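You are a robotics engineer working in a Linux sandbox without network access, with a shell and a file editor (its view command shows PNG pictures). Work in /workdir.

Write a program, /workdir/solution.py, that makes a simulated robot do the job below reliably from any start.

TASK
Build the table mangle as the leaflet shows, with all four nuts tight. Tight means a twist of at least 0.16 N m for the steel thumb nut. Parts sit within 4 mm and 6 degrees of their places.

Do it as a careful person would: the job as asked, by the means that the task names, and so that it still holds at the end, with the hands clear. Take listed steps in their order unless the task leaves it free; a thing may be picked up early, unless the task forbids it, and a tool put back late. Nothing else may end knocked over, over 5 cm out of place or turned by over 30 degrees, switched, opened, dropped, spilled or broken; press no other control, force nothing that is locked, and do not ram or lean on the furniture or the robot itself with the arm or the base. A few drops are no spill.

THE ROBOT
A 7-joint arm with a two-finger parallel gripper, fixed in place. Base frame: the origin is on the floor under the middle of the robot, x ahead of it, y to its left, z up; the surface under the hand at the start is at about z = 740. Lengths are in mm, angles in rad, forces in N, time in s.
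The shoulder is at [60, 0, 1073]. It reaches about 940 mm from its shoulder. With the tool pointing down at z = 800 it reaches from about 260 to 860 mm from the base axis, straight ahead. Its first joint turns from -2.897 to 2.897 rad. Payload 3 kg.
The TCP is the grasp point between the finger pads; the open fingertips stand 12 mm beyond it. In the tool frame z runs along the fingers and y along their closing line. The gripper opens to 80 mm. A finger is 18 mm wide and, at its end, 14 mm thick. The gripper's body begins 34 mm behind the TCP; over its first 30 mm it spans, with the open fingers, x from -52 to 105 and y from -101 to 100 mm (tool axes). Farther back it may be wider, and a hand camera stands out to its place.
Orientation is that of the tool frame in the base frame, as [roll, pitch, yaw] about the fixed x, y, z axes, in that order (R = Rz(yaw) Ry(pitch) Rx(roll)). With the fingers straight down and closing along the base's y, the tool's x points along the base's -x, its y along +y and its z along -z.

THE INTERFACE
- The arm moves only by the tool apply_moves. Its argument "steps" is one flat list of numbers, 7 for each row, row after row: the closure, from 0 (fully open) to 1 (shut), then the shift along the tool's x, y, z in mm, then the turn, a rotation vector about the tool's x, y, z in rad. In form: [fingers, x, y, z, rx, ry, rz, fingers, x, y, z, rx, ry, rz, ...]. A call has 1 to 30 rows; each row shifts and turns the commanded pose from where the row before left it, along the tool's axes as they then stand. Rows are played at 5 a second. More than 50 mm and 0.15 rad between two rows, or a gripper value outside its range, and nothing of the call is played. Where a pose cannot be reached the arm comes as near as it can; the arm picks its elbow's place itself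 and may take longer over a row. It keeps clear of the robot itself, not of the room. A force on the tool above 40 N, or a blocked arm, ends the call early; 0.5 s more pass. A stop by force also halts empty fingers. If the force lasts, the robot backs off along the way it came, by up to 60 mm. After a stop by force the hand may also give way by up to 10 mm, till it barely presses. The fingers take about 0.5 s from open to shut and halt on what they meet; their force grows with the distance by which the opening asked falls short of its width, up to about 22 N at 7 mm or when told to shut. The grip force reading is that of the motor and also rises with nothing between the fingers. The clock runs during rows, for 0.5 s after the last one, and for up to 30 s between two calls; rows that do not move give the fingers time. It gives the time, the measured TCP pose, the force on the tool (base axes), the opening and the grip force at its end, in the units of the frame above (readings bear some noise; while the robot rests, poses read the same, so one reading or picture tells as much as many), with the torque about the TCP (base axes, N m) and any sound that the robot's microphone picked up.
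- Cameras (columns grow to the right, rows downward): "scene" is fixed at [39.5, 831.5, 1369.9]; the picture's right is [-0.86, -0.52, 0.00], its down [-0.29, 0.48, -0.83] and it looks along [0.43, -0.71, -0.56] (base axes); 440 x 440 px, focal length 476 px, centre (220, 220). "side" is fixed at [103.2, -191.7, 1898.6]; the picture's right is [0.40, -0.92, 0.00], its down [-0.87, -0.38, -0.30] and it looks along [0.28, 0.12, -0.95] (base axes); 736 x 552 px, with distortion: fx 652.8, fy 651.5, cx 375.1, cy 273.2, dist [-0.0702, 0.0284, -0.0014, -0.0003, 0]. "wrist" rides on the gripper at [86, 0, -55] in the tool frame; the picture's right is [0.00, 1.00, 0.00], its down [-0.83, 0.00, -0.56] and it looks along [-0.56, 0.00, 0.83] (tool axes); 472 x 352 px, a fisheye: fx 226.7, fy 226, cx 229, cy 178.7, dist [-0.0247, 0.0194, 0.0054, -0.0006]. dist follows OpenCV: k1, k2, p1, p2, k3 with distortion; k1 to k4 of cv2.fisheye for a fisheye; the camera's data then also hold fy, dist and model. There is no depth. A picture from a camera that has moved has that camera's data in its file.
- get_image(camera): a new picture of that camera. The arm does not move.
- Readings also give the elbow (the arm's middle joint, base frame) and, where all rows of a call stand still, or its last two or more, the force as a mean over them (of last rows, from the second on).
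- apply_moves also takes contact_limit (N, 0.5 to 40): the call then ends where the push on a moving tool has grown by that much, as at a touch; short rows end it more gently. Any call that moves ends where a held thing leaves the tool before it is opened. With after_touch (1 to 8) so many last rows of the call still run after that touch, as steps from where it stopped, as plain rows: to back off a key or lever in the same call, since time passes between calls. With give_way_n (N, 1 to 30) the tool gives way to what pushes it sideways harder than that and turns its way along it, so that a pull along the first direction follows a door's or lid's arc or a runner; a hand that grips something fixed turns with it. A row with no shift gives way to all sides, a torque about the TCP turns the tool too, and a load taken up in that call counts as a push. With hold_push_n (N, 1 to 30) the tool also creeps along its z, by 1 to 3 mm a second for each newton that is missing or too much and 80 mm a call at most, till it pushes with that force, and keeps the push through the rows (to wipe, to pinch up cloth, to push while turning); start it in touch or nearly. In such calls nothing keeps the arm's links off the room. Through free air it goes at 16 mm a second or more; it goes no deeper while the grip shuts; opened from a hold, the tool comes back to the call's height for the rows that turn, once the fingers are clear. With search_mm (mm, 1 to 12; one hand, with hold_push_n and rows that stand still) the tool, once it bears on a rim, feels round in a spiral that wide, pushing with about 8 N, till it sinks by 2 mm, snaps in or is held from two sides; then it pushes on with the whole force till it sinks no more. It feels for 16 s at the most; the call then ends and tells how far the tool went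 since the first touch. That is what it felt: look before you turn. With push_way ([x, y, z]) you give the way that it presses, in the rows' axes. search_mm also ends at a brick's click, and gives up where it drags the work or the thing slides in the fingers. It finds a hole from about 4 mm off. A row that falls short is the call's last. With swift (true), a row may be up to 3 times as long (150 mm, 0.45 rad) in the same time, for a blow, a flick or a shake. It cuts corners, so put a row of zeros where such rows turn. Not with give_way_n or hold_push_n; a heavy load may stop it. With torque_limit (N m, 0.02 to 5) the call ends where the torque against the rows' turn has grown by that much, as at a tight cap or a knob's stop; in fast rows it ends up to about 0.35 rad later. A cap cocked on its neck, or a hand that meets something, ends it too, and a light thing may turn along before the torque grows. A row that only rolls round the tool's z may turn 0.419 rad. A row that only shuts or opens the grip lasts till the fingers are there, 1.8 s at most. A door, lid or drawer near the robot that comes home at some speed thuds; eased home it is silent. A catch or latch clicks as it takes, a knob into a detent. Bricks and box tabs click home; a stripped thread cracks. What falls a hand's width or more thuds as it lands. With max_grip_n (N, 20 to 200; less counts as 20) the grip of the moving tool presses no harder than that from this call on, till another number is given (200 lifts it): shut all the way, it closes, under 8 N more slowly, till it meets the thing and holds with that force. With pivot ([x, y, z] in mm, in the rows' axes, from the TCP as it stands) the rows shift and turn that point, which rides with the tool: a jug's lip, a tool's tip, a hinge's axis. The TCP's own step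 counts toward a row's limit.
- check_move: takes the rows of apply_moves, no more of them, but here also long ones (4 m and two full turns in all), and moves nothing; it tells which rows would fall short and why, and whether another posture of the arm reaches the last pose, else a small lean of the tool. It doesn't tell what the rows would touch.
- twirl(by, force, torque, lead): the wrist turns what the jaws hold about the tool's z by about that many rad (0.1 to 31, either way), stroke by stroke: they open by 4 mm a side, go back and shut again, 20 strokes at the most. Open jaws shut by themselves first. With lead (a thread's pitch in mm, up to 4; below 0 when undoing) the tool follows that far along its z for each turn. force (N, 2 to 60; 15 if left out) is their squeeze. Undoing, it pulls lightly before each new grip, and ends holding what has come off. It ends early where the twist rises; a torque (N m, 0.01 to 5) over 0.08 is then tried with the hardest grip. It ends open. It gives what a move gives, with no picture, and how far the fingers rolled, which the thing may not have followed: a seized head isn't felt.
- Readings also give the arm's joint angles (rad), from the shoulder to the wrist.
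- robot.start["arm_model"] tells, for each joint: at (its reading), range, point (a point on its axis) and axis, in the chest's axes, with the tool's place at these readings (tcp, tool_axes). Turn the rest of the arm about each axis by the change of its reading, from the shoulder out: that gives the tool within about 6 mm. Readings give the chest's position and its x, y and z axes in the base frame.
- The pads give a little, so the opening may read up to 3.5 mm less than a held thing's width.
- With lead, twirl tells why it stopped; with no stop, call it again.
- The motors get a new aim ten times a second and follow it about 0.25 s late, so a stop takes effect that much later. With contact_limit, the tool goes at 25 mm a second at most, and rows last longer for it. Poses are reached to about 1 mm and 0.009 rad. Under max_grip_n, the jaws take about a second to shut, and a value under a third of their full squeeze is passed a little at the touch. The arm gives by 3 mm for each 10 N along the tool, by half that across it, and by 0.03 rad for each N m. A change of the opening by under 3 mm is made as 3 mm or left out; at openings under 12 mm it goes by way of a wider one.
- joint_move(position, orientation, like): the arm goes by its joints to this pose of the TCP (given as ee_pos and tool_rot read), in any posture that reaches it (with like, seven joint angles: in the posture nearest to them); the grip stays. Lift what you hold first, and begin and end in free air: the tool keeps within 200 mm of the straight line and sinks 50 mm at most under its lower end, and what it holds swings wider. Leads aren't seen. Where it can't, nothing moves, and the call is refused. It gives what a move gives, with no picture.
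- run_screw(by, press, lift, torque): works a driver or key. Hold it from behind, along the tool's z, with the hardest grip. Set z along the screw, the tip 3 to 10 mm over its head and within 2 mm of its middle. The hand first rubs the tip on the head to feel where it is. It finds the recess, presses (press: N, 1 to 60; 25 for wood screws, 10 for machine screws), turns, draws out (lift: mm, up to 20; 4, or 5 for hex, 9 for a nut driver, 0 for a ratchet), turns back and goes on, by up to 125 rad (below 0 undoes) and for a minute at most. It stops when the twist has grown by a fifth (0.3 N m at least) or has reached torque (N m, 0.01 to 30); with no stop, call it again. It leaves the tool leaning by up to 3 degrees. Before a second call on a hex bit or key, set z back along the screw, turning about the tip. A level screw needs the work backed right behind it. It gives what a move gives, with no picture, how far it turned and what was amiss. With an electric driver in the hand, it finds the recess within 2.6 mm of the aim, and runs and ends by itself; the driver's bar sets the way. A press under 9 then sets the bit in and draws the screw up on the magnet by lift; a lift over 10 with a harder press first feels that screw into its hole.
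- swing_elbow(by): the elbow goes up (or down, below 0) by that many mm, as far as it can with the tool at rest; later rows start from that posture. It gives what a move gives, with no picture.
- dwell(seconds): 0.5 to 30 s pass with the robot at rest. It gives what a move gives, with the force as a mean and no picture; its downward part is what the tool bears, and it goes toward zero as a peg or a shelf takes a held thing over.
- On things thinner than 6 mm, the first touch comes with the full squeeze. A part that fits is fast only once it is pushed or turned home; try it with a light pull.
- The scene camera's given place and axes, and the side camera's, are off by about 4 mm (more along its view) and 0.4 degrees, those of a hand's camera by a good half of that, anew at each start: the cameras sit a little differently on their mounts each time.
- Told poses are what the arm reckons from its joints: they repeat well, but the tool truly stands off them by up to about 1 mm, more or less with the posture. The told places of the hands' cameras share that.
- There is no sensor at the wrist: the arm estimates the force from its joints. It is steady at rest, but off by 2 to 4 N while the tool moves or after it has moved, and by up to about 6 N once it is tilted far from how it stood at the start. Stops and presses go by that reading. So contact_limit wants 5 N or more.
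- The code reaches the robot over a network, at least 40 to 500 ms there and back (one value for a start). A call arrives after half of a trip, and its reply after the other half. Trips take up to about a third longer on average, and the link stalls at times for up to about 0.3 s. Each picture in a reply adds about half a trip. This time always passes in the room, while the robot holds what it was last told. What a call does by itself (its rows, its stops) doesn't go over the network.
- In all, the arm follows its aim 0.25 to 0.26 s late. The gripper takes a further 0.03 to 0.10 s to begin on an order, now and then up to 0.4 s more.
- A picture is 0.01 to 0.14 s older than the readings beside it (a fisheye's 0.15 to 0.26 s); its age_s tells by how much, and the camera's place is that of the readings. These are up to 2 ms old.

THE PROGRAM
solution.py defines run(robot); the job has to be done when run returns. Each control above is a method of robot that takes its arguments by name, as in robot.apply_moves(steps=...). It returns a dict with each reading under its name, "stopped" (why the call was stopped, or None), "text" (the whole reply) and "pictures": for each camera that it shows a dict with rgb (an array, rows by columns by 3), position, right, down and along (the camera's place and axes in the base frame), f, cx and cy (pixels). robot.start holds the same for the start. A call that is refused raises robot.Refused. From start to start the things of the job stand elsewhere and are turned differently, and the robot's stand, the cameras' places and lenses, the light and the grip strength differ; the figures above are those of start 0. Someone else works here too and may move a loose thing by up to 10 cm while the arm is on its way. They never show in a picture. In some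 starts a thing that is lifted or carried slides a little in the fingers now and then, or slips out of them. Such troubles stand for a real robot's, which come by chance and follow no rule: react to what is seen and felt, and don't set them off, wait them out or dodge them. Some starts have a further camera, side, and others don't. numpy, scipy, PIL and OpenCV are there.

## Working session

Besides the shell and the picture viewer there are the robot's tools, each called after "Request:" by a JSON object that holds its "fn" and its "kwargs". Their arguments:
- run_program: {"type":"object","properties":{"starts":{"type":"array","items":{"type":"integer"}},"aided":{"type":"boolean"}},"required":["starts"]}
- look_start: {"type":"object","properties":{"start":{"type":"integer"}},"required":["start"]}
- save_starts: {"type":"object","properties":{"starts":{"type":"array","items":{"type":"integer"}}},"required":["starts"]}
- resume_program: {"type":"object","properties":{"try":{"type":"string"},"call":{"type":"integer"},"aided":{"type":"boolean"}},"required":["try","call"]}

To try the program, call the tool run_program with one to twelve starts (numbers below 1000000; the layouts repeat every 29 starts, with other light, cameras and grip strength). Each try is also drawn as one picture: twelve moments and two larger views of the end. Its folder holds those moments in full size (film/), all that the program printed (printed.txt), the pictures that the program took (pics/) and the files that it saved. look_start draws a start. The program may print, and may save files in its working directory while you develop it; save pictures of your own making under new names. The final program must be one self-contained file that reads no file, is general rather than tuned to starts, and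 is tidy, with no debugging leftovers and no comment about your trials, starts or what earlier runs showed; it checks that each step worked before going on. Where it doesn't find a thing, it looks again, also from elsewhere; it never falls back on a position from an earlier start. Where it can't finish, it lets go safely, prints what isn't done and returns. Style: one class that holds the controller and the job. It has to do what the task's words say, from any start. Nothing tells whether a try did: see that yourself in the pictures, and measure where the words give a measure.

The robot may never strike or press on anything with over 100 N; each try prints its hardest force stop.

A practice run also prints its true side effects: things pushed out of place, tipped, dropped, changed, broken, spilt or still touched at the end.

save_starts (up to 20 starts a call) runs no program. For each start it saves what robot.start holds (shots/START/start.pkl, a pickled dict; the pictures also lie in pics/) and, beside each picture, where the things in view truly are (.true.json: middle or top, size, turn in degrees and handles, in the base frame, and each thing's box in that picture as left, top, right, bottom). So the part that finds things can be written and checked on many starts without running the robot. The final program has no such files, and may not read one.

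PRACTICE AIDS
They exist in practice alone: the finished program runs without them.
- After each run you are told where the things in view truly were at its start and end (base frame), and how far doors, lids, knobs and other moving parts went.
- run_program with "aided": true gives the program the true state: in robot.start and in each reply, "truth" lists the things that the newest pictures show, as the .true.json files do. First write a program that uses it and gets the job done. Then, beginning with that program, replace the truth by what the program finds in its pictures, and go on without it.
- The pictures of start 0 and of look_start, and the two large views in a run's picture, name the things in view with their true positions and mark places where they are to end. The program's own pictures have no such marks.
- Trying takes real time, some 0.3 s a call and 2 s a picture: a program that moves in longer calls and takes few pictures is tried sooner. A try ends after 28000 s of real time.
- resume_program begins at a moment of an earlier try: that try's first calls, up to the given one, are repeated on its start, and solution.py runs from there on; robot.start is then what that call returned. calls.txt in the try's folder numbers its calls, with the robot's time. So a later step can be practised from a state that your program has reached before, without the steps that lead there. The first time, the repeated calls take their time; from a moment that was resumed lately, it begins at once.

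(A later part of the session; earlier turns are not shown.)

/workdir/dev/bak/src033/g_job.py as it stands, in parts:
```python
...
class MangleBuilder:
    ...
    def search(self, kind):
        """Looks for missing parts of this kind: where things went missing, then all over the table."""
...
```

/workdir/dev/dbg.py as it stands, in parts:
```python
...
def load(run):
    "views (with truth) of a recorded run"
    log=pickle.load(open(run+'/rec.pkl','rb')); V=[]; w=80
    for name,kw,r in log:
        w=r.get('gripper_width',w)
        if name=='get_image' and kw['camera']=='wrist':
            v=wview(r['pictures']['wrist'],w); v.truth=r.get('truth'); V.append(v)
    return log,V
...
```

View /workdir/runs/046_start487/film.png

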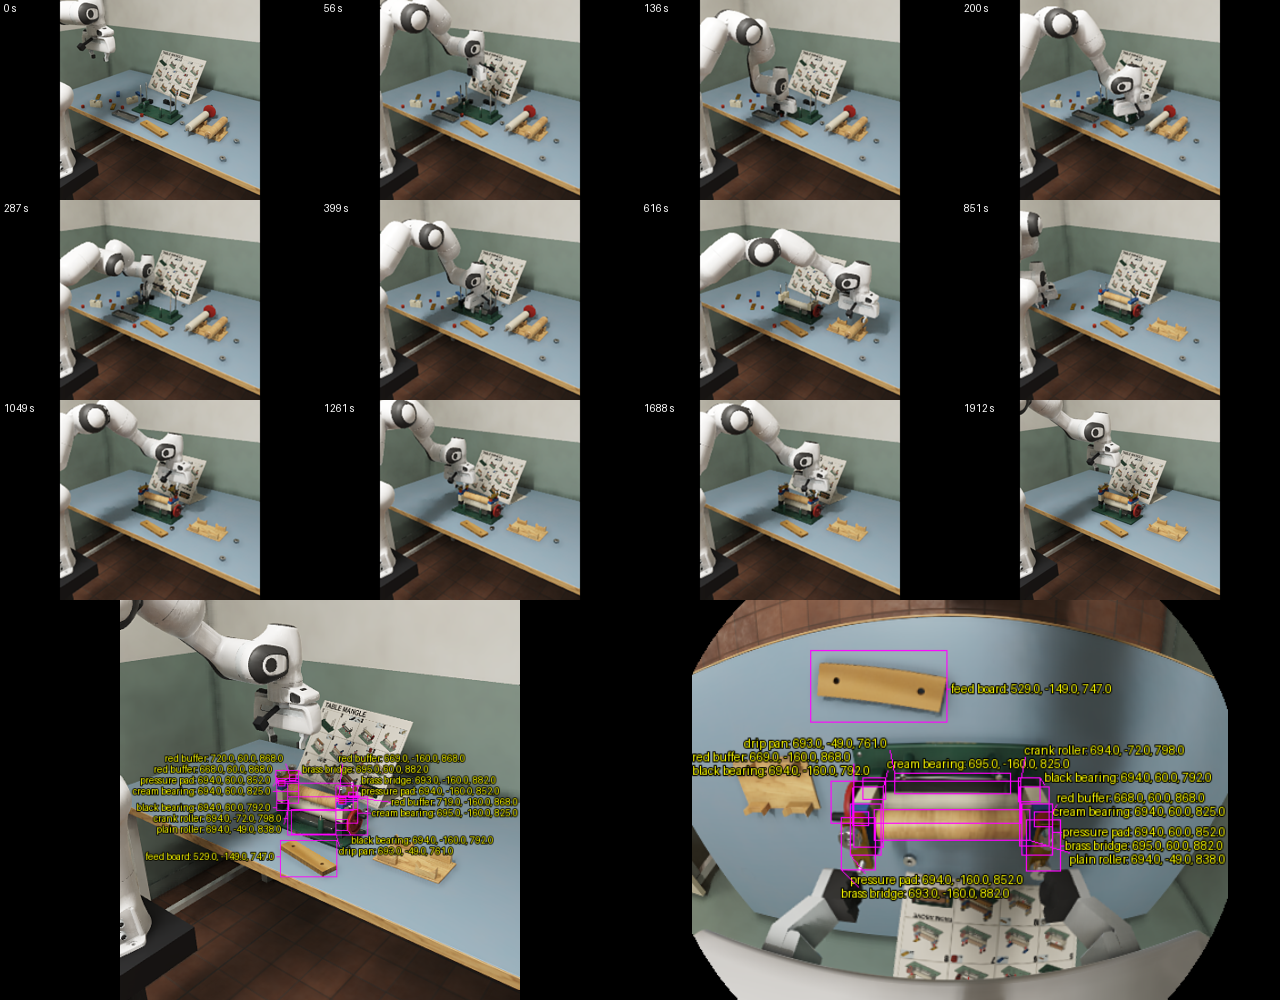

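View /workdir/runs/046_start495/film.png

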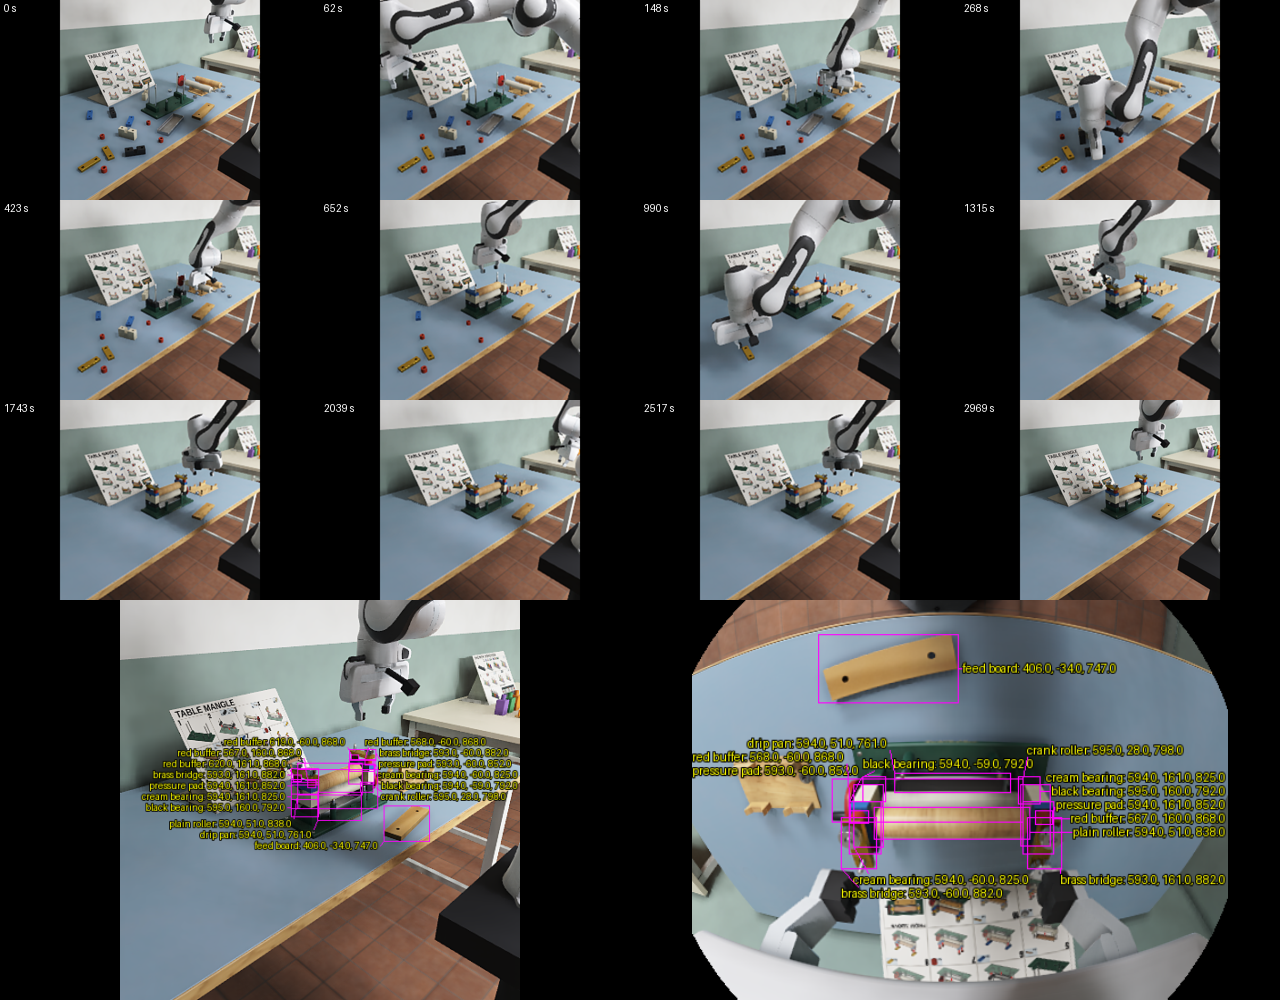

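```bash
cd /workdir; sed -n 606,680p runs/046_start495/calls.txt | awk '{printf "%s:%s:%s ", $1,$2,substr($4,1,5)}'; python - <<'E'
import glob,json,cv2,numpy as np,re
calls=[l.split() for l in open('/workdir/runs/046_start495/calls.txt')]
gi=[int(c[0]) for c in calls if c[-1]=='get_image']
P=sorted(glob.glob('/workdir/runs/046_start495/pics/*wrist.png'),key=lambda f:int(re.search(r'(\d+)_wrist',f).group(1)))
print(len(gi),len(P),P[:3])
P=P[-len(gi):]
sel=[(c,p) for c,p in zip(gi,P) if c>606][:12]
ims=[]
for c,p in sel:
    im=cv2.imread(p); cv2.putText(im,str(c),(5,25),0,.8,(0,0,255),2); ims.append(im); print(c,p[-14:],json.load(open(p[:-3]+'json'))['position'])
cv2.imwrite('/tmp/a.png',np.vstack([np.hstack(ims[i:i+4]) for i in (0,4,8)]))
E
```

```text
606:1651.1:twirl 607:1653.0:apply 608:1654.5:apply 609:1655.1:check 610:1657.8:apply 611:1658.0:get_i 612:1659.0:check 613:1661.2:apply 614:1661.4:get_i 615:1662.3:check 616:1665.2:apply 617:1665.5:get_i 618:1666.2:check 619:1668.5:apply 620:1668.7:get_i 621:1669.4:check 622:1672.1:apply 623:1672.3:get_i 624:1673.2:check 625:1676.1:apply 626:1676.3:get_i 627:1677.1:check 628:1680.0:apply 629:1680.2:get_i 630:1680.9:check 631:1683.2:apply 632:1683.4:get_i 633:1684.2:check 634:1687.2:apply 635:1687.3:get_i 636:1700.8:check 637:1706.7:apply 638:1706.9:get_i 639:1707.8:check 640:1710.5:apply 641:1710.6:get_i 642:1711.5:check 643:1714.0:apply 644:1714.1:get_i 645:1715.0:check 646:1717.3:apply 647:1717.5:get_i 648:1718.6:check 649:1721.5:apply 650:1721.6:get_i 651:1722.6:check 652:1725.5:apply 653:1725.7:get_i 654:1726.5:check 655:1728.8:apply 656:1729.0:get_i 657:1729.8:check 658:1732.7:apply 659:1733.0:get_i 660:1742.5:check 661:1748.0:apply 662:1748.2:get_i 663:1749.2:check 664:1751.9:apply 665:1752.0:get_i 666:1752.8:check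 667:1755.0:apply 668:1755.2:get_i 669:1756.1:check 670:1758.8:apply 671:1759.0:get_i 672:1760.0:check 673:1763.1:apply 674:1763.3:get_i 675:1764.3:check 676:1767.0:apply 677:1767.2:get_i 678:1768.0:check 679:1770.5:apply 680:1770.7:get_i 327 328 ['/workdir/runs/046_start495/pics/000_wrist.png', '/workdir/runs/046_start495/pics/003_wrist.png', '/workdir/runs/046_start495/pics/007_wrist.png']
611 /665_wrist.png [428.7, 6.5, 1030.9]
614 /668_wrist.png [406.6, 189.5, 1056.7]
617 /671_wrist.png [419.6, 475.9, 1057.1]
620 /674_wrist.png [590.1, 432.1, 1034.8]
623 /677_wrist.png [644.3, 195.4, 1056.2]
626 /680_wrist.png [642.2, -102.3, 1057.2]
629 /683_wrist.png [581.1, -342.3, 1034.9]
632 /686_wrist.png [414.0, -378.4, 1057.9]
635 /689_wrist.png [403.4, -97.4, 1057.6]
638 /692_wrist.png [503.1, 214.0, 1004.3]
641 /695_wrist.png [495.6, 538.4, 1003.6]
644 /698_wrist.png [732.2, 431.4, 993.9]
```

View /tmp/a.png

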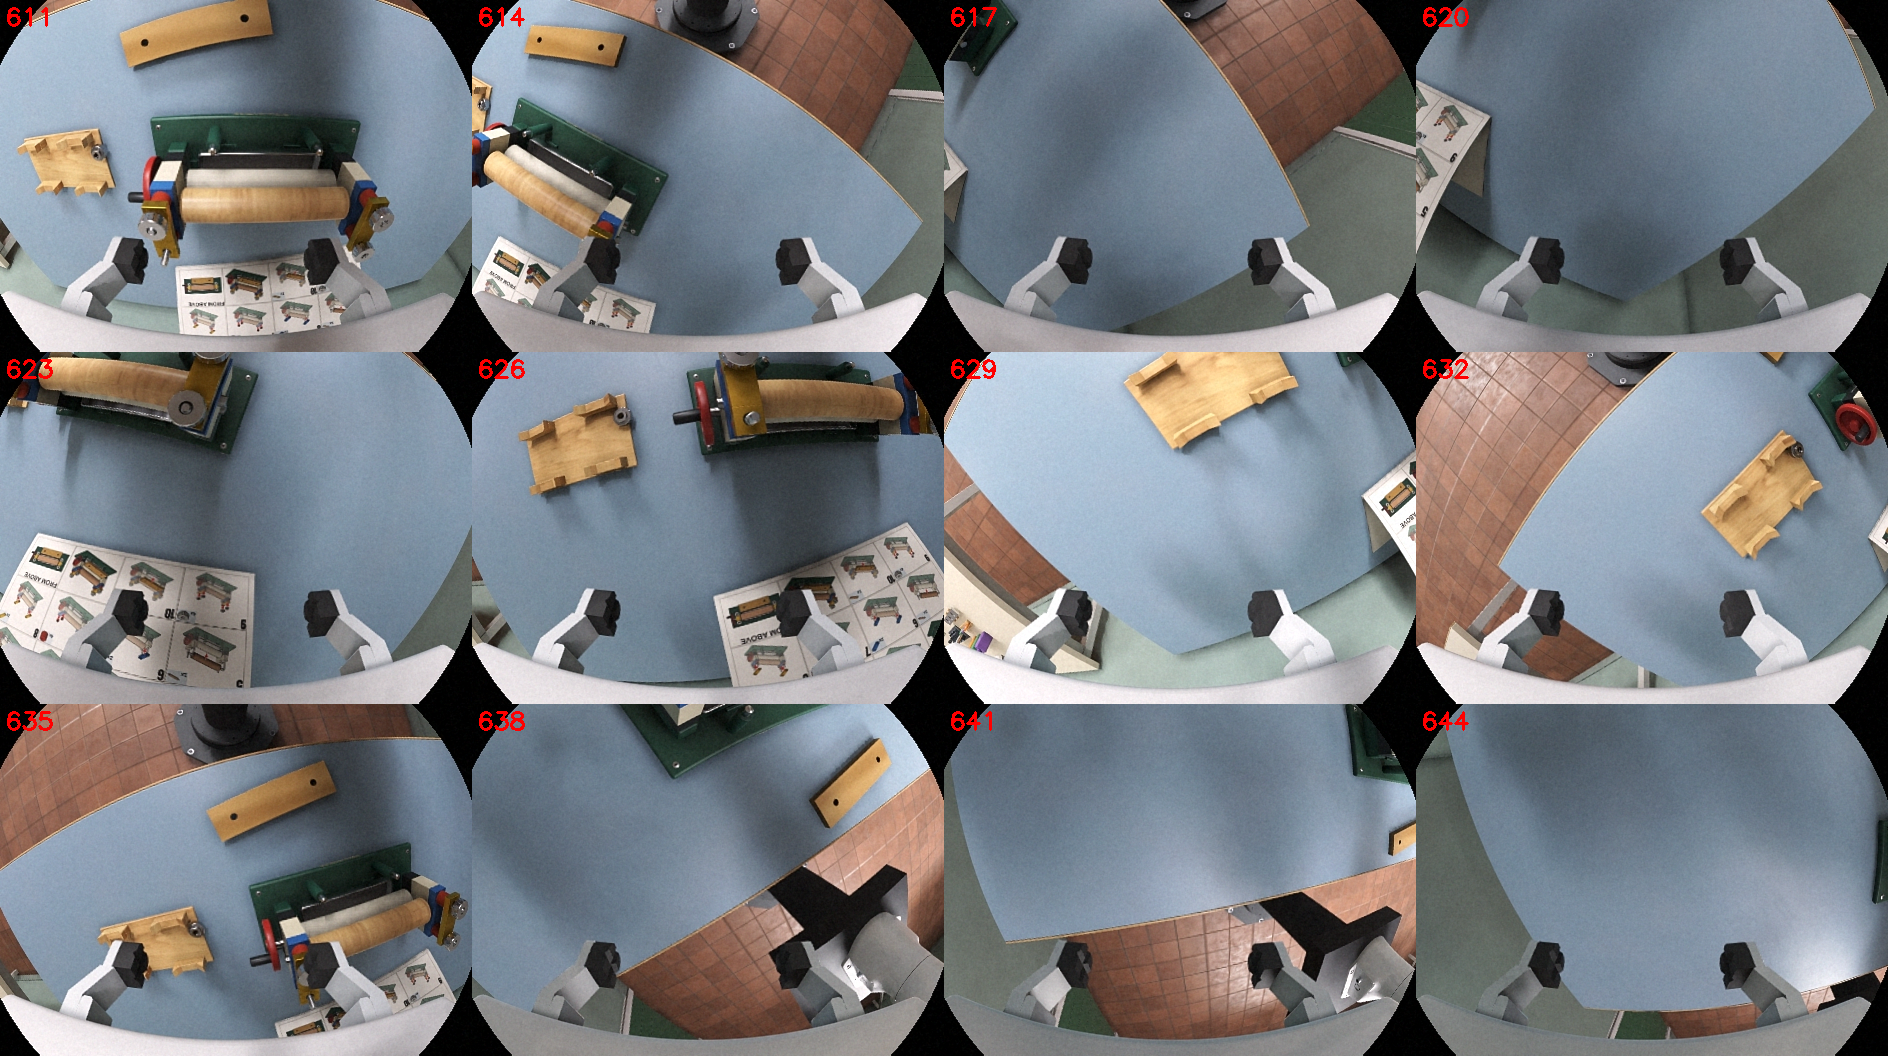

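```bash
cd /workdir; md5sum solution.py dev/bak/final046.py; wc -l dev/src/*.py; ls runs | tail -15
```

```text
54e49c3c209a20c50fc1c3647772e2f4  solution.py
54e49c3c209a20c50fc1c3647772e2f4  dev/bak/final046.py
   208 dev/src/a_geometry.py
   153 dev/src/b_models.py
   164 dev/src/c_vision.py
   276 dev/src/d_detect.py
   178 dev/src/e_arm.py
   170 dev/src/f_grips.py
   761 dev/src/g_job.py
  1910 total
043_start477
044_start477
045_start477
046_start487
046_start488
046_start489
046_start490
046_start491
046_start493
046_start495
046_start498
046_start501
046_start506
046_start510
046_start514
```

```bash
cd /workdir; cat dev/src/g_job.py
```

```text
# ---------------------------------------------------------------- the job

def is_at(T, place):
    return T is not None and (np.array(gap_between(T, place)) < (3, 4 * DEG)).all()


class Setback(Exception):
    """Something went wrong that a fresh look and another try may mend."""


class MangleBuilder:
    def __init__(self, robot):
        self.robot = robot
        self.bias = np.zeros(3)  # of the tool's told place against the camera's
        self.read(robot.start)
        self.aim = self.tool
        self.closure = max(0.0, 1 - self.opening / 80)
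        self.mount = np.eye(4)
        self.base = None
        self.fixed = []  # fixtures, and parts that are built in
        self.loose = []
        self.held = None  # its pose is in the tool's frame
        self.lost = []  # the kinds of parts that went missing, each with its last place
        self.failed = []  # tool poses of grips that did not serve
        self.outline = None  # the stretch of table that the kit was laid out on
        self.left = list(STEPS)
        self.unconfirmed = False  # whether the last of the fixed parts is yet to be seen on its seat

    # ------------------------------------------------------------ moving

    def read(self, reply):
        self.reply = reply
        self.tool = pose(reply["ee_pos"] - self.bias, Rotation.from_euler("xyz", reply["tool_rot"]).as_matrix())
        self.opening, self.joints = reply["gripper_width"], np.array(reply["joint angles"])

    def rows(self, poses):
        steps = [inv(last) @ T for last, T in zip([self.aim] + poses, poses)]
        return [float(value) for step in steps for value in (self.closure, *step[:3, 3], *rotvec(step[:3, :3]))]

    def play(self, poses, **options):
        """Moves through the poses. Returns False where a touch ends the move; any other stop is a setback."""
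        for chunk in batches(poses, 30):
            start = self.aim
            self.read(self.robot.apply_moves(steps=self.rows(chunk), **options))
            stop = self.reply["stopped"] or next((key for key in self.reply if key.startswith("out of reach")), None)
            log('play', len(chunk), options, stop, self.tool[:3, 3], (self.tool[:3,3]-chunk[-1][:3,3]), self.opening, self.reply['wrist_force'], *[l for l in self.reply['text'].split('\n') if 'heard' in l])
            if stop and "row's line" in stop:
                self.aim = min(line(start, chunk[-1], 0.1), key=lambda T: gap_between(T, self.tool)[0])
                return False
            if stop:
                self.aim = self.tool
                if "left the tool" in stop:
                    self.lose_hold()
                raise Setback(stop)
            self.aim = chunk[-1]
        return True

    def trim(self):
        """In free air, half of what the arm misses its aim by is taken to be lasting."""
        self.aim = between(self.aim, self.tool, 0.5)

    def go(self, goal, pace, limit=None):
        """Moves straight to a pose, `pace` mm a row. With a limit it returns False at a touch of that force."""
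        return self.play(line(self.aim, goal, pace, 0.05) + [goal], **({"contact_limit": limit} if limit else {}))

    def settle(self, goal):
        """Takes the tool to a pose close by and trims off what it misses that pose by."""
        for _ in range(3):
            self.go(goal, 8)
            self.trim()
            distance, angle = gap_between(self.tool, goal)
            if distance < 0.7 and angle < 0.007:
                break

    def open_to(self, opening, **options):
        closure = float(np.clip(1 - opening / 80, 0, 1))
        if abs(closure - self.closure) > 0.01:
            self.closure = closure
            self.play([self.aim] * 3, **options)

    def obstacles(self, but=None):
        return solids_of([thing for thing in self.fixed + self.loose if thing is not but])

    def mover(self):
        solids = [hand(round(self.opening))]
        return joined(solids + [solids_of([self.held])] if self.held else solids)

    def travel(self, goal):
        """Goes to a pose round all known things. Returns False, short of it, where there is no way."""
        if not self.held and abs(self.joints[2]) > 0.7:
            self.unwind()
        return self.follow_route(goal) or self.unwind() and self.follow_route(goal)

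    def unwind(self):
        """The arm's posture creeps from move to move. High over the table, this sets it back in one plane."""
        bearing = to_polar(self.aim)[0]
        home = from_polar((bearing, 470, 1060, np.pi, 0, 0))[0]
        wound = np.abs(self.joints[[2, 4]]).max() > (2.0 if self.held else 0.25)
        if not wound or not (self.follow_route(home) or self.edge_upward()):
            return False
        self.read(self.robot.joint_move(position=(home[:3, 3] + self.bias).tolist(), like=[float(bearing), -0.2, 0, 2.35, 0, 1.0, 0],
                                        orientation=Rotation.from_matrix(home[:3, :3]).as_euler("xyz").tolist()))
        log('unwound', self.joints, self.tool[:3, 3] - home[:3, 3], self.reply['stopped'])
        self.aim = self.tool
        return True

    def edge_upward(self):
        """With the wrist at the end of its range, rises by whatever steps the arm can make. Returns whether it got high."""
        while self.aim[2, 3] < 1050:
            outward = unit((self.aim[:3, 3] - SHOULDER) * (1, 1, 0))
            goals = [pose(self.aim[:3, 3] + 25 * Z + out * outward, rot(np.cross(outward, Z) * lean * DEG) @ self.aim[:3, :3])
                     for lean in (0, 4, 8, -4, 14) for out in (0, -12, 12)]
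            room = room_at(np.array([self.aim] + goals), self.mover(), self.obstacles())
            goal = next((T for T, left in zip(goals, room[1:]) if left >= min(room[0], 12) and self.in_reach([T])), None)
            log('edge', room[0], goal is not None, self.joints)
            if goal is None:
                break
            self.go(goal, 10)
        return self.aim[2, 3] > 990

    def in_reach(self, poses):
        return "would fall short" not in self.robot.check_move(steps=self.rows(poses))

    def follow_route(self, goal):
        route = plan_route(self.aim, goal, self.mover(), self.obstacles(), self.held is not None)
        if route is None:
            log('no route')
            return False
        for chunk in batches(paced(self.aim, route, 28 if self.held else 42) + [goal] * 2, 30):
            if not self.in_reach(chunk):
                log('would fall short')
                return False
            self.play(chunk)
        self.trim()
        return True

    def withdraw(self):
        """Lifts the hand straight up till it has room, as far as the arm can."""
        poses = np.array([shifted(self.aim, Z * by) for by in np.arange(10, 150, 5.0)])
        room = np.where(spare_reach(poses) > 0, room_at(poses, self.mover(), self.obstacles()), -99)
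        with suppress(Setback):
            self.go(poses[np.argmax(np.minimum(room, 16))], 7)

    # ------------------------------------------------------------ seeing

    def look(self):
        picture = self.robot.get_image(camera="wrist")["pictures"]["wrist"]
        tool = camera_pose(picture) @ inv(LENS)
        drift = (self.tool - tool)[:3, 3]
        self.bias, self.tool, self.aim = self.bias + drift, shifted(self.tool, -drift), shifted(self.aim, -drift)
        view = make_view(picture, solids_at(joined([fingers(round(self.opening)), PALM]), tool))
        view.tool, view.pose = tool, view.told @ self.mount
        return view if self.base is None else sort_colours(view, self.base)

    def look_at(self, point, distance, spin=np.pi):
        """A list of one view of the point, or an empty one where the hand cannot get to see it."""
        self.open_to(80)
        for T in vantages(point, distance, self.obstacles(), spin)[:5]:
            if self.travel(T):
                return [self.look()]
        return []

    def over_base(self, x, y, z, direction, lean=(0, 0)):
        return self.base @ pose((x, y, z), rot(np.multiply((*lean, 0), DEG)) @ pointing_down(direction * DEG))

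    def locate_base(self):
        """Finds the base, and from views all round it how the hand's camera sits on its mount."""
        views = [make_view(picture) for name, picture in self.robot.start["pictures"].items() if name in ("scene", "wrist")]
        self.fixed = [Record(kind="base", pose=pose((2000, 0, 0)))]
        for bearing in (None, 0, 0.7, -0.7, 1.4, -1.4):
            if bearing is not None and self.travel(from_polar((bearing, 480, 1075, np.pi, 0, 0))[0]):
                views.append(self.look())
            self.base = find_base(views)
            if self.base is not None and self.calibrate():
                return
        raise Setback("the base was not found")

    def calibrate(self):
        self.fixed = [Record(kind="base", pose=self.base)]
        if not self.travel(self.over_base(-20, 0, 300, 180)):
            return False
        first = self.look()
        self.base = find_base([first])
        result = self.base is not None and fit(SHAPES["base"], self.base, [first], (8, 8, 0, 0, 0, 0.03), search=10)
        log('base', result)
        if not result or result.score < 0.35:
            return False
        self.base = self.fixed[0].pose = result.pose
        views = []
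        for direction, lean in ((180, (0, 18)), (180, (0, -15)), (180, (18, 0)), (180, (-18, 0)), (110, (0, 0)), (180, (0, 0)),
                                (230, (0, 0)), (280, (0, 0)), (330, (0, 0))):
            T = self.over_base(-10, 0, 205, direction, lean)
            if spare_reach(T)[0] > 10 and self.travel(T):
                views.append(self.look())
        result = fit_mount(self.base, self.mount, views)
        log('calibrated', len(views), result.score, result.pose[:3, 3], heading(result.pose) / DEG, result.mount[:3, 3], rotvec(result.mount[:3, :3]) / DEG)
        if result.score < 0.45:
            return False
        self.base, self.mount = result.pose, result.mount
        self.fixed = [Record(kind="base", pose=self.base)]
        for view in [first] + views:
            view.pose = view.told @ self.mount
            sort_colours(view, self.base)
        leaflet = find_leaflet([first] + views, self.base)
        log('leaflet', leaflet and (leaflet.score, (inv(self.base) @ leaflet.pose)[:3, 3]))
        if leaflet:
            self.fixed.append(Record(kind="leaflet", pose=leaflet.pose))
        return True

    def missing(self, kind):
        return sum(seat.kind == kind for seat in self.left) - sum(thing.kind == kind for thing in self.loose + [self.held] if thing)

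    def take_stock(self, views, fallen=None):
        """Forgets loose parts that the views show to be gone, and adds new ones. Those of the fallen kind may lie aslant."""
        for thing in list(self.loose):
            shape, others = SHAPES[thing.kind], [other for other in self.fixed + self.loose if other is not thing]
            near = [view for view in views if np.linalg.norm(view.pose[:3, 3] - thing.pose[:3, 3]) < 380]
            match, sighted = outline_match(shape, thing.pose[None], near, [evidence(view, shape.colour, others) for view in near])
            if sighted[0] > 0.5 and match[0] < -0.3 and refine(thing.kind, thing.pose, near, others).score < 0.5:
                log('gone', thing.kind, match, sighted)
                self.forget(thing)
        for kind in SHAPES:
            while self.missing(kind) > 0:
                found = [find_part(kind, views, self.fixed + self.loose, aslant) for aslant in (False, True)[:1 + (kind == fallen)]]
                best = max(filter(None, found), key=lambda result: result.merit - 0.1 * result.tumbled, default=None)
                if best is None:
                    break
                log('found', kind, '%.2f' % best.merit, best.tumbled, best.pose[:3, 3], best.pose[2, :3])
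                self.add_loose(kind, best.pose, best.tumbled)

    def add_loose(self, kind, T, tumbled=False):
        self.loose.append(Record(kind=kind, pose=righted(SHAPES[kind], T), tumbled=tumbled, checked=False))
        on_rack = kind == "crank roller" and abs(T[2, 3] - TABLE - RACK_HEIGHT) < 4
        if on_rack and all(thing.kind != "rack" for thing in self.fixed):
            self.fixed.append(Record(kind="rack", pose=self.loose[-1].pose))

    def forget(self, thing):
        self.loose = [other for other in self.loose if other is not thing]
        self.lost.append((thing.kind, thing.pose[:3, 3]))

    def survey(self, kinds, enough):
        """Looks the table over, from up to three sides, till `enough` holds for what is missing of each kind."""
        for spin, distance in ((180, 320), (300, 270), (90, 270)):
            if all(enough(kind) for kind in kinds):
                return
            views = []
            for x, y in ((-150, 160), (-150, 460), (90, 460), (90, 160), (90, -160), (90, -460), (-150, -460), (-150, -160)):
                views += self.look_at(moved(self.base, (x, y, 0)), distance, spin * DEG)
            self.take_stock(views)

    def take_inventory(self):
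        self.survey(SHAPES, lambda kind: not self.missing(kind))
        points = np.concatenate([moved(thing.pose, SHAPES[thing.kind].hull) for thing in self.fixed[:1] + self.loose])
        self.outline = ConvexHull(points[:, :2]).equations

    def find_lost(self):
        """Looks round the places where parts went missing, lest the hand run into them."""
        while self.lost:
            (kind, place), views = self.lost.pop(), []
            for spin in (180, 270, 90, 360):
                if self.missing(kind):
                    views += self.look_at((*place[:2], TABLE), 260, spin * DEG)
                    if len(views) > 1:
                        self.take_stock(views, kind)

    # ------------------------------------------------------------ taking and laying down

    def grips(self, thing, choices):
        """The usable ones of a loose part's grips, less those that have failed."""
        grips = usable_grips(choices(SHAPES[thing.kind], thing.pose), self.obstacles(thing))
        return [grip for grip in grips if all(np.dot(gap_between(grip.tool, T), (1, 16)) > 4 for T in self.failed)]

    def take(self, thing, grip):
        """Comes in over a loose part, looks at it again, grips it and lifts it. Returns False if it cannot get there."""
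        log('TAKE', thing.kind, (inv(self.base) @ thing.pose)[:3, 3], 'w', grip.width, grip.opening, 'lean %.0f' % np.degrees(np.arccos(min(1, -grip.tool[2, 2]))), 'cost %.1f' % grip.cost)
        self.failed.append(grip.tool)  # till it has served
        self.open_to(grip.opening)
        if not (self.travel(backed(grip.tool, HOVER)) and self.in_reach(line(self.aim, grip.tool, 10))):
            return False
        view = self.look()
        self.take_stock([view])
        others = [other for other in self.fixed + self.loose if other is not thing]
        result = refine(thing.kind, thing.pose, [view], others, thing.tumbled)
        log('hover', '%.2f %.2f' % (result.merit, result.score), result.pose[:3, 3] - thing.pose[:3, 3])
< truncated lines 287-460 >
...d, pose=view.tool @ self.held.pose)])
        result = fit(SHAPES["base"], self.base, [view], (0.7, 0.7, 0.3, 0, 0, 0.002), others=others)
        log('  base %.2f n%d' % (result.score, result.count), (result.pose @ place)[:3, 3] - (self.base @ place)[:3, 3])
        return (result.pose if result.score > 0.4 else self.base) @ place @ inv(self.held.pose)

    def let_go_height(self, goal):
        """How far over the goal the hand has to stop, lest its opened fingers touch the mangle."""
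        heights = np.arange(0, 40, 1.0)
        opening = round(2 * SHAPES[self.held.kind].half[1] + 7)
        room = clearance(fingers(opening), [shifted(goal, Z * height) for height in heights], solids_of(self.fixed))
        return heights[room < 0.5].max(initial=-1) + 1

    def held_bottom(self):
        """The height of the held part's underside over the table."""
        return (self.tool @ self.held.pose)[2, 3] - SHAPES[self.held.kind].half[2] - TABLE

    def feel_round(self):
        """Presses lightly and feels round in a spiral till the held part sinks in."""
        self.read(self.robot.apply_moves(steps=self.rows([self.aim] * 3), hold_push_n=8, search_mm=4))
        log('  feel', self.reply['stopped'], self.tool[:3, 3] - self.aim[:3, 3], self.reply.get('the tool went since the first touch'))
        self.aim = self.tool
        self.check_hold()

    def feel_past(self, edge):
        """Returns whether feeling round takes the held part past an edge at this height."""
        self.feel_round()
        return self.held_bottom() < edge - 4

    def thread(self, seat):
        """Brings the held part down over the tips of its rods. Returns the tool's pose for the part on its seat."""
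        entry = ROD_TOP - seat.pose[2, 3] + SHAPES[seat.kind].half[2]
        for _ in range(3):
            goal = self.aim_at(seat, entry + 18)
            self.settle(shifted(goal, Z * (entry + 3)))
            if self.go(shifted(goal, Z * (entry - 6)), 1, 8):
                return goal
            self.check_hold()
            if self.feel_past(ROD_TOP):
                return pose((*self.tool[:2, 3], goal[2, 3]), goal[:3, :3])
            self.go(shifted(goal, Z * (entry + 18)), 4)
        raise Setback(f"the {seat.kind} does not go on its rods")

    def put_on_rods(self, seat):
        goal = self.thread(seat)
        toward_camera = moved(inv(goal) @ self.base, (*seat.pose[:2, 3], ROD_TOP))[0]
        room = ROD_ROOM - 4 * np.clip(toward_camera - 1, 0, 5)  # the camera's bracket slants down that way
        height = max(self.let_go_height(goal), TABLE + ROD_TOP - room - goal[2, 3])
        log('  let go at', height)
        if not self.go(shifted(goal, Z * height), 2.5, 12) and self.held_bottom() > ROD_LEDGE - 4 and self.feel_past(ROD_LEDGE):
            self.go(pose((*self.tool[:2, 3], goal[2, 3] + height), goal[:3, :3]), 2.5, 12)
        self.check_hold()
        self.let_go(3.5)

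    def lower_between_rods(self, seat):
        entry = ROD_TOP + 18 - seat.pose[2, 3] + SHAPES[seat.kind].half[2]
        goal = self.aim_at(seat, entry)
        self.settle(shifted(goal, Z * entry))
        if not self.go(shifted(goal, Z * 33), 3, 12):
            raise Setback(f"the {seat.kind} met something above its seat")

    def lay_pan(self, seat):
        """Presses the pan down between its guides, and lets go once no corner of it rides on one."""
        self.lower_between_rods(seat)
        shape, shift = SHAPES[seat.kind], np.zeros(3)
        for _ in range(5):
            goal = shifted(self.aim_at(seat, 33), shift)
            self.settle(shifted(goal, Z * 30))
            self.go(shifted(goal, Z * (self.let_go_height(goal) - 1)), 1.5, 10)
            if self.held_bottom() > PLATE + 5:
                self.feel_round()
                self.go(shifted(self.aim, -2 * Z), 1, 10)
            self.measure_hold(self.look())
            T = self.tool @ self.held.pose
            log('  laid pan', self.tool[:3, 3] - goal[:3, 3], self.held_bottom() - PLATE, T[2, :2] / DEG)
            fully_down = self.tool[2, 3] - TABLE < seat.pose[2, 3] + shape.grip[2] + 1.3  # never so if the pan slid in the fingers
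            if fully_down or self.held_bottom() + np.abs(T[2, :2]) @ shape.half[:2] < PLATE + 4:
                return self.let_go(3.5)
            shift -= T[:3, 0] * np.clip(50 * T[2, 0], -1.7, 1.7)  # away from the end that is higher
            self.go(shifted(goal, Z * 33), 4)
        raise Setback("the drip pan does not sink into its seat")

    def lay_roller(self, seat):
        """Lowers a roller's axle into the notches of its bearings."""
        self.lower_between_rods(seat)
        for attempt in range(3):
            goal = self.aim_at(seat, 33)
            height = self.let_go_height(goal)
            low_enough = goal[2, 3] + height + 7
            self.settle(shifted(goal, Z * 30))
            self.go(shifted(goal, Z * height), 1.5, 10)
            log('  laid at', height, self.tool[:3, 3] - goal[:3, 3])
            if attempt and self.tool[2, 3] > low_enough:
                self.feel_round()
            if self.tool[2, 3] < low_enough:
                self.check_hold()
                return self.let_go(3.5)
            self.go(shifted(goal, Z * 33), 4)
        raise Setback(f"the {seat.kind} does not sink into its notches")

    def screw_on(self, seat):
        goal = self.thread(seat)
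        self.go(shifted(goal, Z * (THREAD_LENGTH - 1)), 0.7, 8)
        self.check_hold()
        self.held = None
        if not self.tighten():
            self.pull_off(seat)
        log('  nut height', self.tool[2, 3] - goal[2, 3])

    def tighten(self):
        """Turns the nut between the fingers down. Returns whether it came tight."""
        for torque in NUT_TORQUES:
            self.read(self.robot.twirl(by=22, force=15, torque=torque, lead=NUT_PITCH))
            log('twirl', self.reply['stopped'], self.tool[:3, 3], self.opening, [l for l in self.reply['text'].split('\n') if 'rolled' in l or 'heard' in l])
            self.aim, self.closure = self.tool, 1 - self.opening / 80
            if "torque asked for" in (self.reply["stopped"] or ""):
                return True
        return False

    def pull_off(self, seat):
        """Pulls lightly at a nut that does not come tight. One that comes off is taken to be upside down."""
        self.withdraw()
        self.reach_nut(self.base @ seat.pose)
        self.open_to(0, max_grip_n=200)
        nut = Record(kind=seat.kind, pose=inv(self.tool) @ self.base @ seat.pose @ TURNED_OVER, width=self.opening, opening=40)
        if self.go(shifted(self.aim, 35 * Z), 1.5, 10) and self.opening > 20:
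            self.held = nut
            raise Setback("the nut does not catch its thread")
        self.open_to(36)

    def hook_on(self, seat):
        """Hooks the board on its pegs aslant, as the roller leaves no room for a finger behind it."""
        goal = self.aim_at(seat, 125)
        pivot = self.base @ pose((PEG_X, 0, PEG_TOP))
        board = inv(pivot) @ shifted(goal @ self.held.pose, Z * (PEG_TOP - seat.pose[2, 3] + SHAPES[seat.kind].half[2]))
        held = self.held

        def aslant(*steps):
            """Tool poses from the board's slant in degrees and its place in front of and over the pegs."""
            return [pivot @ pose((-out, 0, up), rot(-Y * slant * DEG)) @ board @ inv(held.pose) for slant, out, up in steps]

        if not self.play(paced(self.aim, aslant((0, 22, 90), (0, 22, 28), (24, 4, 10)), 4, 0.05), contact_limit=12):
            raise Setback("the board met something above its pegs")
        self.measure_hold(self.look())
        self.settle(*aslant((24, 3, 7)))
        way = aslant((24, 0, 2), (24, 0, 0), (23, 0, -1.5), (22, 0, -3), (20, 0, -4), (18, 0, -5))
        self.play(paced(self.aim, way, 1, 0.02), contact_limit=12)
        self.check_hold()
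        self.let_go(2)
        self.go(backed(self.aim, 16), 4)
        way = paced(self.aim, aslant((0, 22, 28), (0, 22, 60)), 4, 0.05)
        if self.in_reach(way[:30]):
            self.play(way)

    # ------------------------------------------------------------ checking

    def inspect(self, seat):
        """Looks at a seat, from up to three sides. Returns the pose of the part on it or above it, or None."""
        shape, place = SHAPES[seat.kind], self.base @ seat.pose
        x, y, z = seat.pose[:3, 3]
        others, views, found = solids_of(self.fixed[:-1]), [], None
        free = shape.form in ("pan", "roller")
        spread = (1 + free, 1 + 2 * free, 3, 0.03 * (shape.half[0] > 50), 0.03 + 0.1 * (shape.form == "board"), 0.015 * free)
        rises = np.arange(0, 25 if shape.half[0] > 50 else ROD_TOP - z + shape.half[2] + 5, 6)
        starts = [place @ pose((slip, 0, rise)) for rise in rises for slip in (0, -4, 4, -8, 8, -13, 13)[:1 + 6 * free]]
        self.open_to(80)
        for stand in ((min(x, 0) - 55, 0.4 * y, 235, 180), (x, y + 50, 235, 90), (x, y - 50, 235, 270)):
            if self.travel(self.over_base(*stand)):
                views.append(self.look())
                fits = [fit(shape, start, views, spread, self.base[:3, :3], others) for start in starts]
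                best = max(fits, key=lambda result: result.score + 0.05 * (result is fits[0]))
                log('  seat %.2f first %.2f rest %.2f' % (best.score, fits[0].score, max(f.score for f in fits[2:])), 'n%d' % best.count, (inv(self.base) @ best.pose)[:3, 3] - seat.pose[:3, 3], '%.1f deg' % (gap_between(best.pose, place)[1] / DEG), 'match %.1f' % outline_match(shape, best.pose[None], views, [evidence(view, shape.colour, self.fixed[:-1]) for view in views])[0][0])
                found = best.pose if best.score > 0.45 else None
                if is_at(found, place):
                    break
        if not views:
            raise Setback("no way to look at the mangle")
        return found

    def come_down(self, point, opening, limit):
        """Lowers the empty hand, between the rods if need be, to a point of the base's frame or to a touch."""
        self.open_to(opening)
        above = self.over_base(*point[:2], max(point[2], ROD_TOP) + 30, 180)
        if not self.travel(above):
            raise Setback("no way to the mangle")
        self.settle(above)
        return self.go(self.over_base(*point, 180), 2.5, limit)

    def press_down(self, seat):
        """Nudges a part that has caught on its rods or pegs down to its seat."""
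        shape = SHAPES[seat.kind]
        self.come_down(seat.pose[:3, 3] + (-9 * (shape.form == "board"), 0, shape.half[2] + FINGERTIP), 13, 15)
        self.withdraw()

    def reach_nut(self, T):
        """Brings the open fingers down round the nut at T."""
        if not self.come_down(moved(inv(self.base), T[:3, 3]) + SHAPES["thumb nut"].grip + Z, 36, 10):
            raise Setback("the fingers met something at a nut")

    def tighten_at(self, T):
        self.reach_nut(T)
        if not self.tighten():
            raise Setback("a nut does not come tight")
        self.withdraw()

    def confirm(self, seat):
        """Makes sure that the part that was last let go is on its seat, or else counts it as loose again."""
        shape, place = SHAPES[seat.kind], self.base @ seat.pose
        self.withdraw()
        for _ in range(4):
            T = self.inspect(seat)
            if is_at(T, place):
                return
            if T is None or shape.form in ("pan", "roller"):
                break
            if seat.kind == "thumb nut":
                self.tighten_at(T)
            else:
                self.press_down(seat)
        self.fixed.pop()
        self.unconfirmed = False
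        if T is None:
            self.lost.append((seat.kind, place[:3, 3]))
        else:
            self.add_loose(seat.kind, shifted(T, Z * max(0, place[2, 3] - T[2, 3])), True)
        raise Setback(f"the {seat.kind} is not on its seat")

    # ------------------------------------------------------------ the whole job

    def install(self, seat):
        self.find_lost()
        self.clear_the_way()
        self.fetch(seat.kind)
        ways = {"pan": self.lay_pan, "roller": self.lay_roller, "board": self.hook_on}
        way = self.screw_on if seat.kind == "thumb nut" else ways.get(SHAPES[seat.kind].form, self.put_on_rods)
        try:
            way(seat)
        except Setback:  # a part that slips out right over its seat may well have come to rest on it
            log('setback in install')
            if self.held or np.linalg.norm((self.tool - self.base @ seat.pose)[:2, 3]) > 65:
                raise
        self.fixed.append(Record(kind=seat.kind, pose=self.base @ seat.pose))
        self.unconfirmed = True

    def build(self, seat):
        if not self.unconfirmed:
            self.install(seat)
        self.confirm(seat)
        self.unconfirmed = False
        self.left.pop(0)

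    def recover(self):
        """Backs off, and lays down what the hand still holds."""
        self.withdraw()
        if self.held:
            self.lay_aside(self.tool[:3, 3])

    def put_down(self):
        """The last resort for a held part: it is lowered till it rests on something, and let go."""
        if self.held:
            with suppress(Setback):
                self.go(shifted(self.aim, -Z * self.held_bottom()), 2, 8)
        if self.held:
            self.let_go()
            self.withdraw()

    def stand_clear(self):
        if self.base is not None:
            self.travel(self.over_base(-120, 0, 300, 180))

    def persist(self, action, *details):
        """Does an action, and after a setback tries it again, several times."""
        for attempt in range(10):
            try:
                if attempt:
                    self.recover()
                return action(*details)
            except (Setback, self.robot.Refused) as setback:
                log('SETBACK', setback)
                trouble = setback
        raise Setback(trouble)

    def run(self):
        try:
            self.persist(self.locate_base)
            self.persist(self.take_inventory)
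            for seat in STEPS:
                log('STEP', len(STEPS) - len(self.left), seat.kind, 'clock', self.reply['clock'])
                if seat.kind == "feed board":  # each nut may have eased its neighbour
                    for nut in [thing for thing in self.fixed if thing.kind == "thumb nut"]:
                        self.persist(self.tighten_at, nut.pose)
                self.persist(self.build, seat)
            print("Done: all parts are on their seats and the four nuts are tight.")
        except Setback as setback:
            print(f"Gave up: {setback}.")
            print("Not built in:", ", ".join(seat.kind for seat in self.left))
        for action in (self.recover, self.put_down, self.stand_clear):
            with suppress(Setback, self.robot.Refused):
                action()


def run(robot):
    MangleBuilder(robot).run()
```

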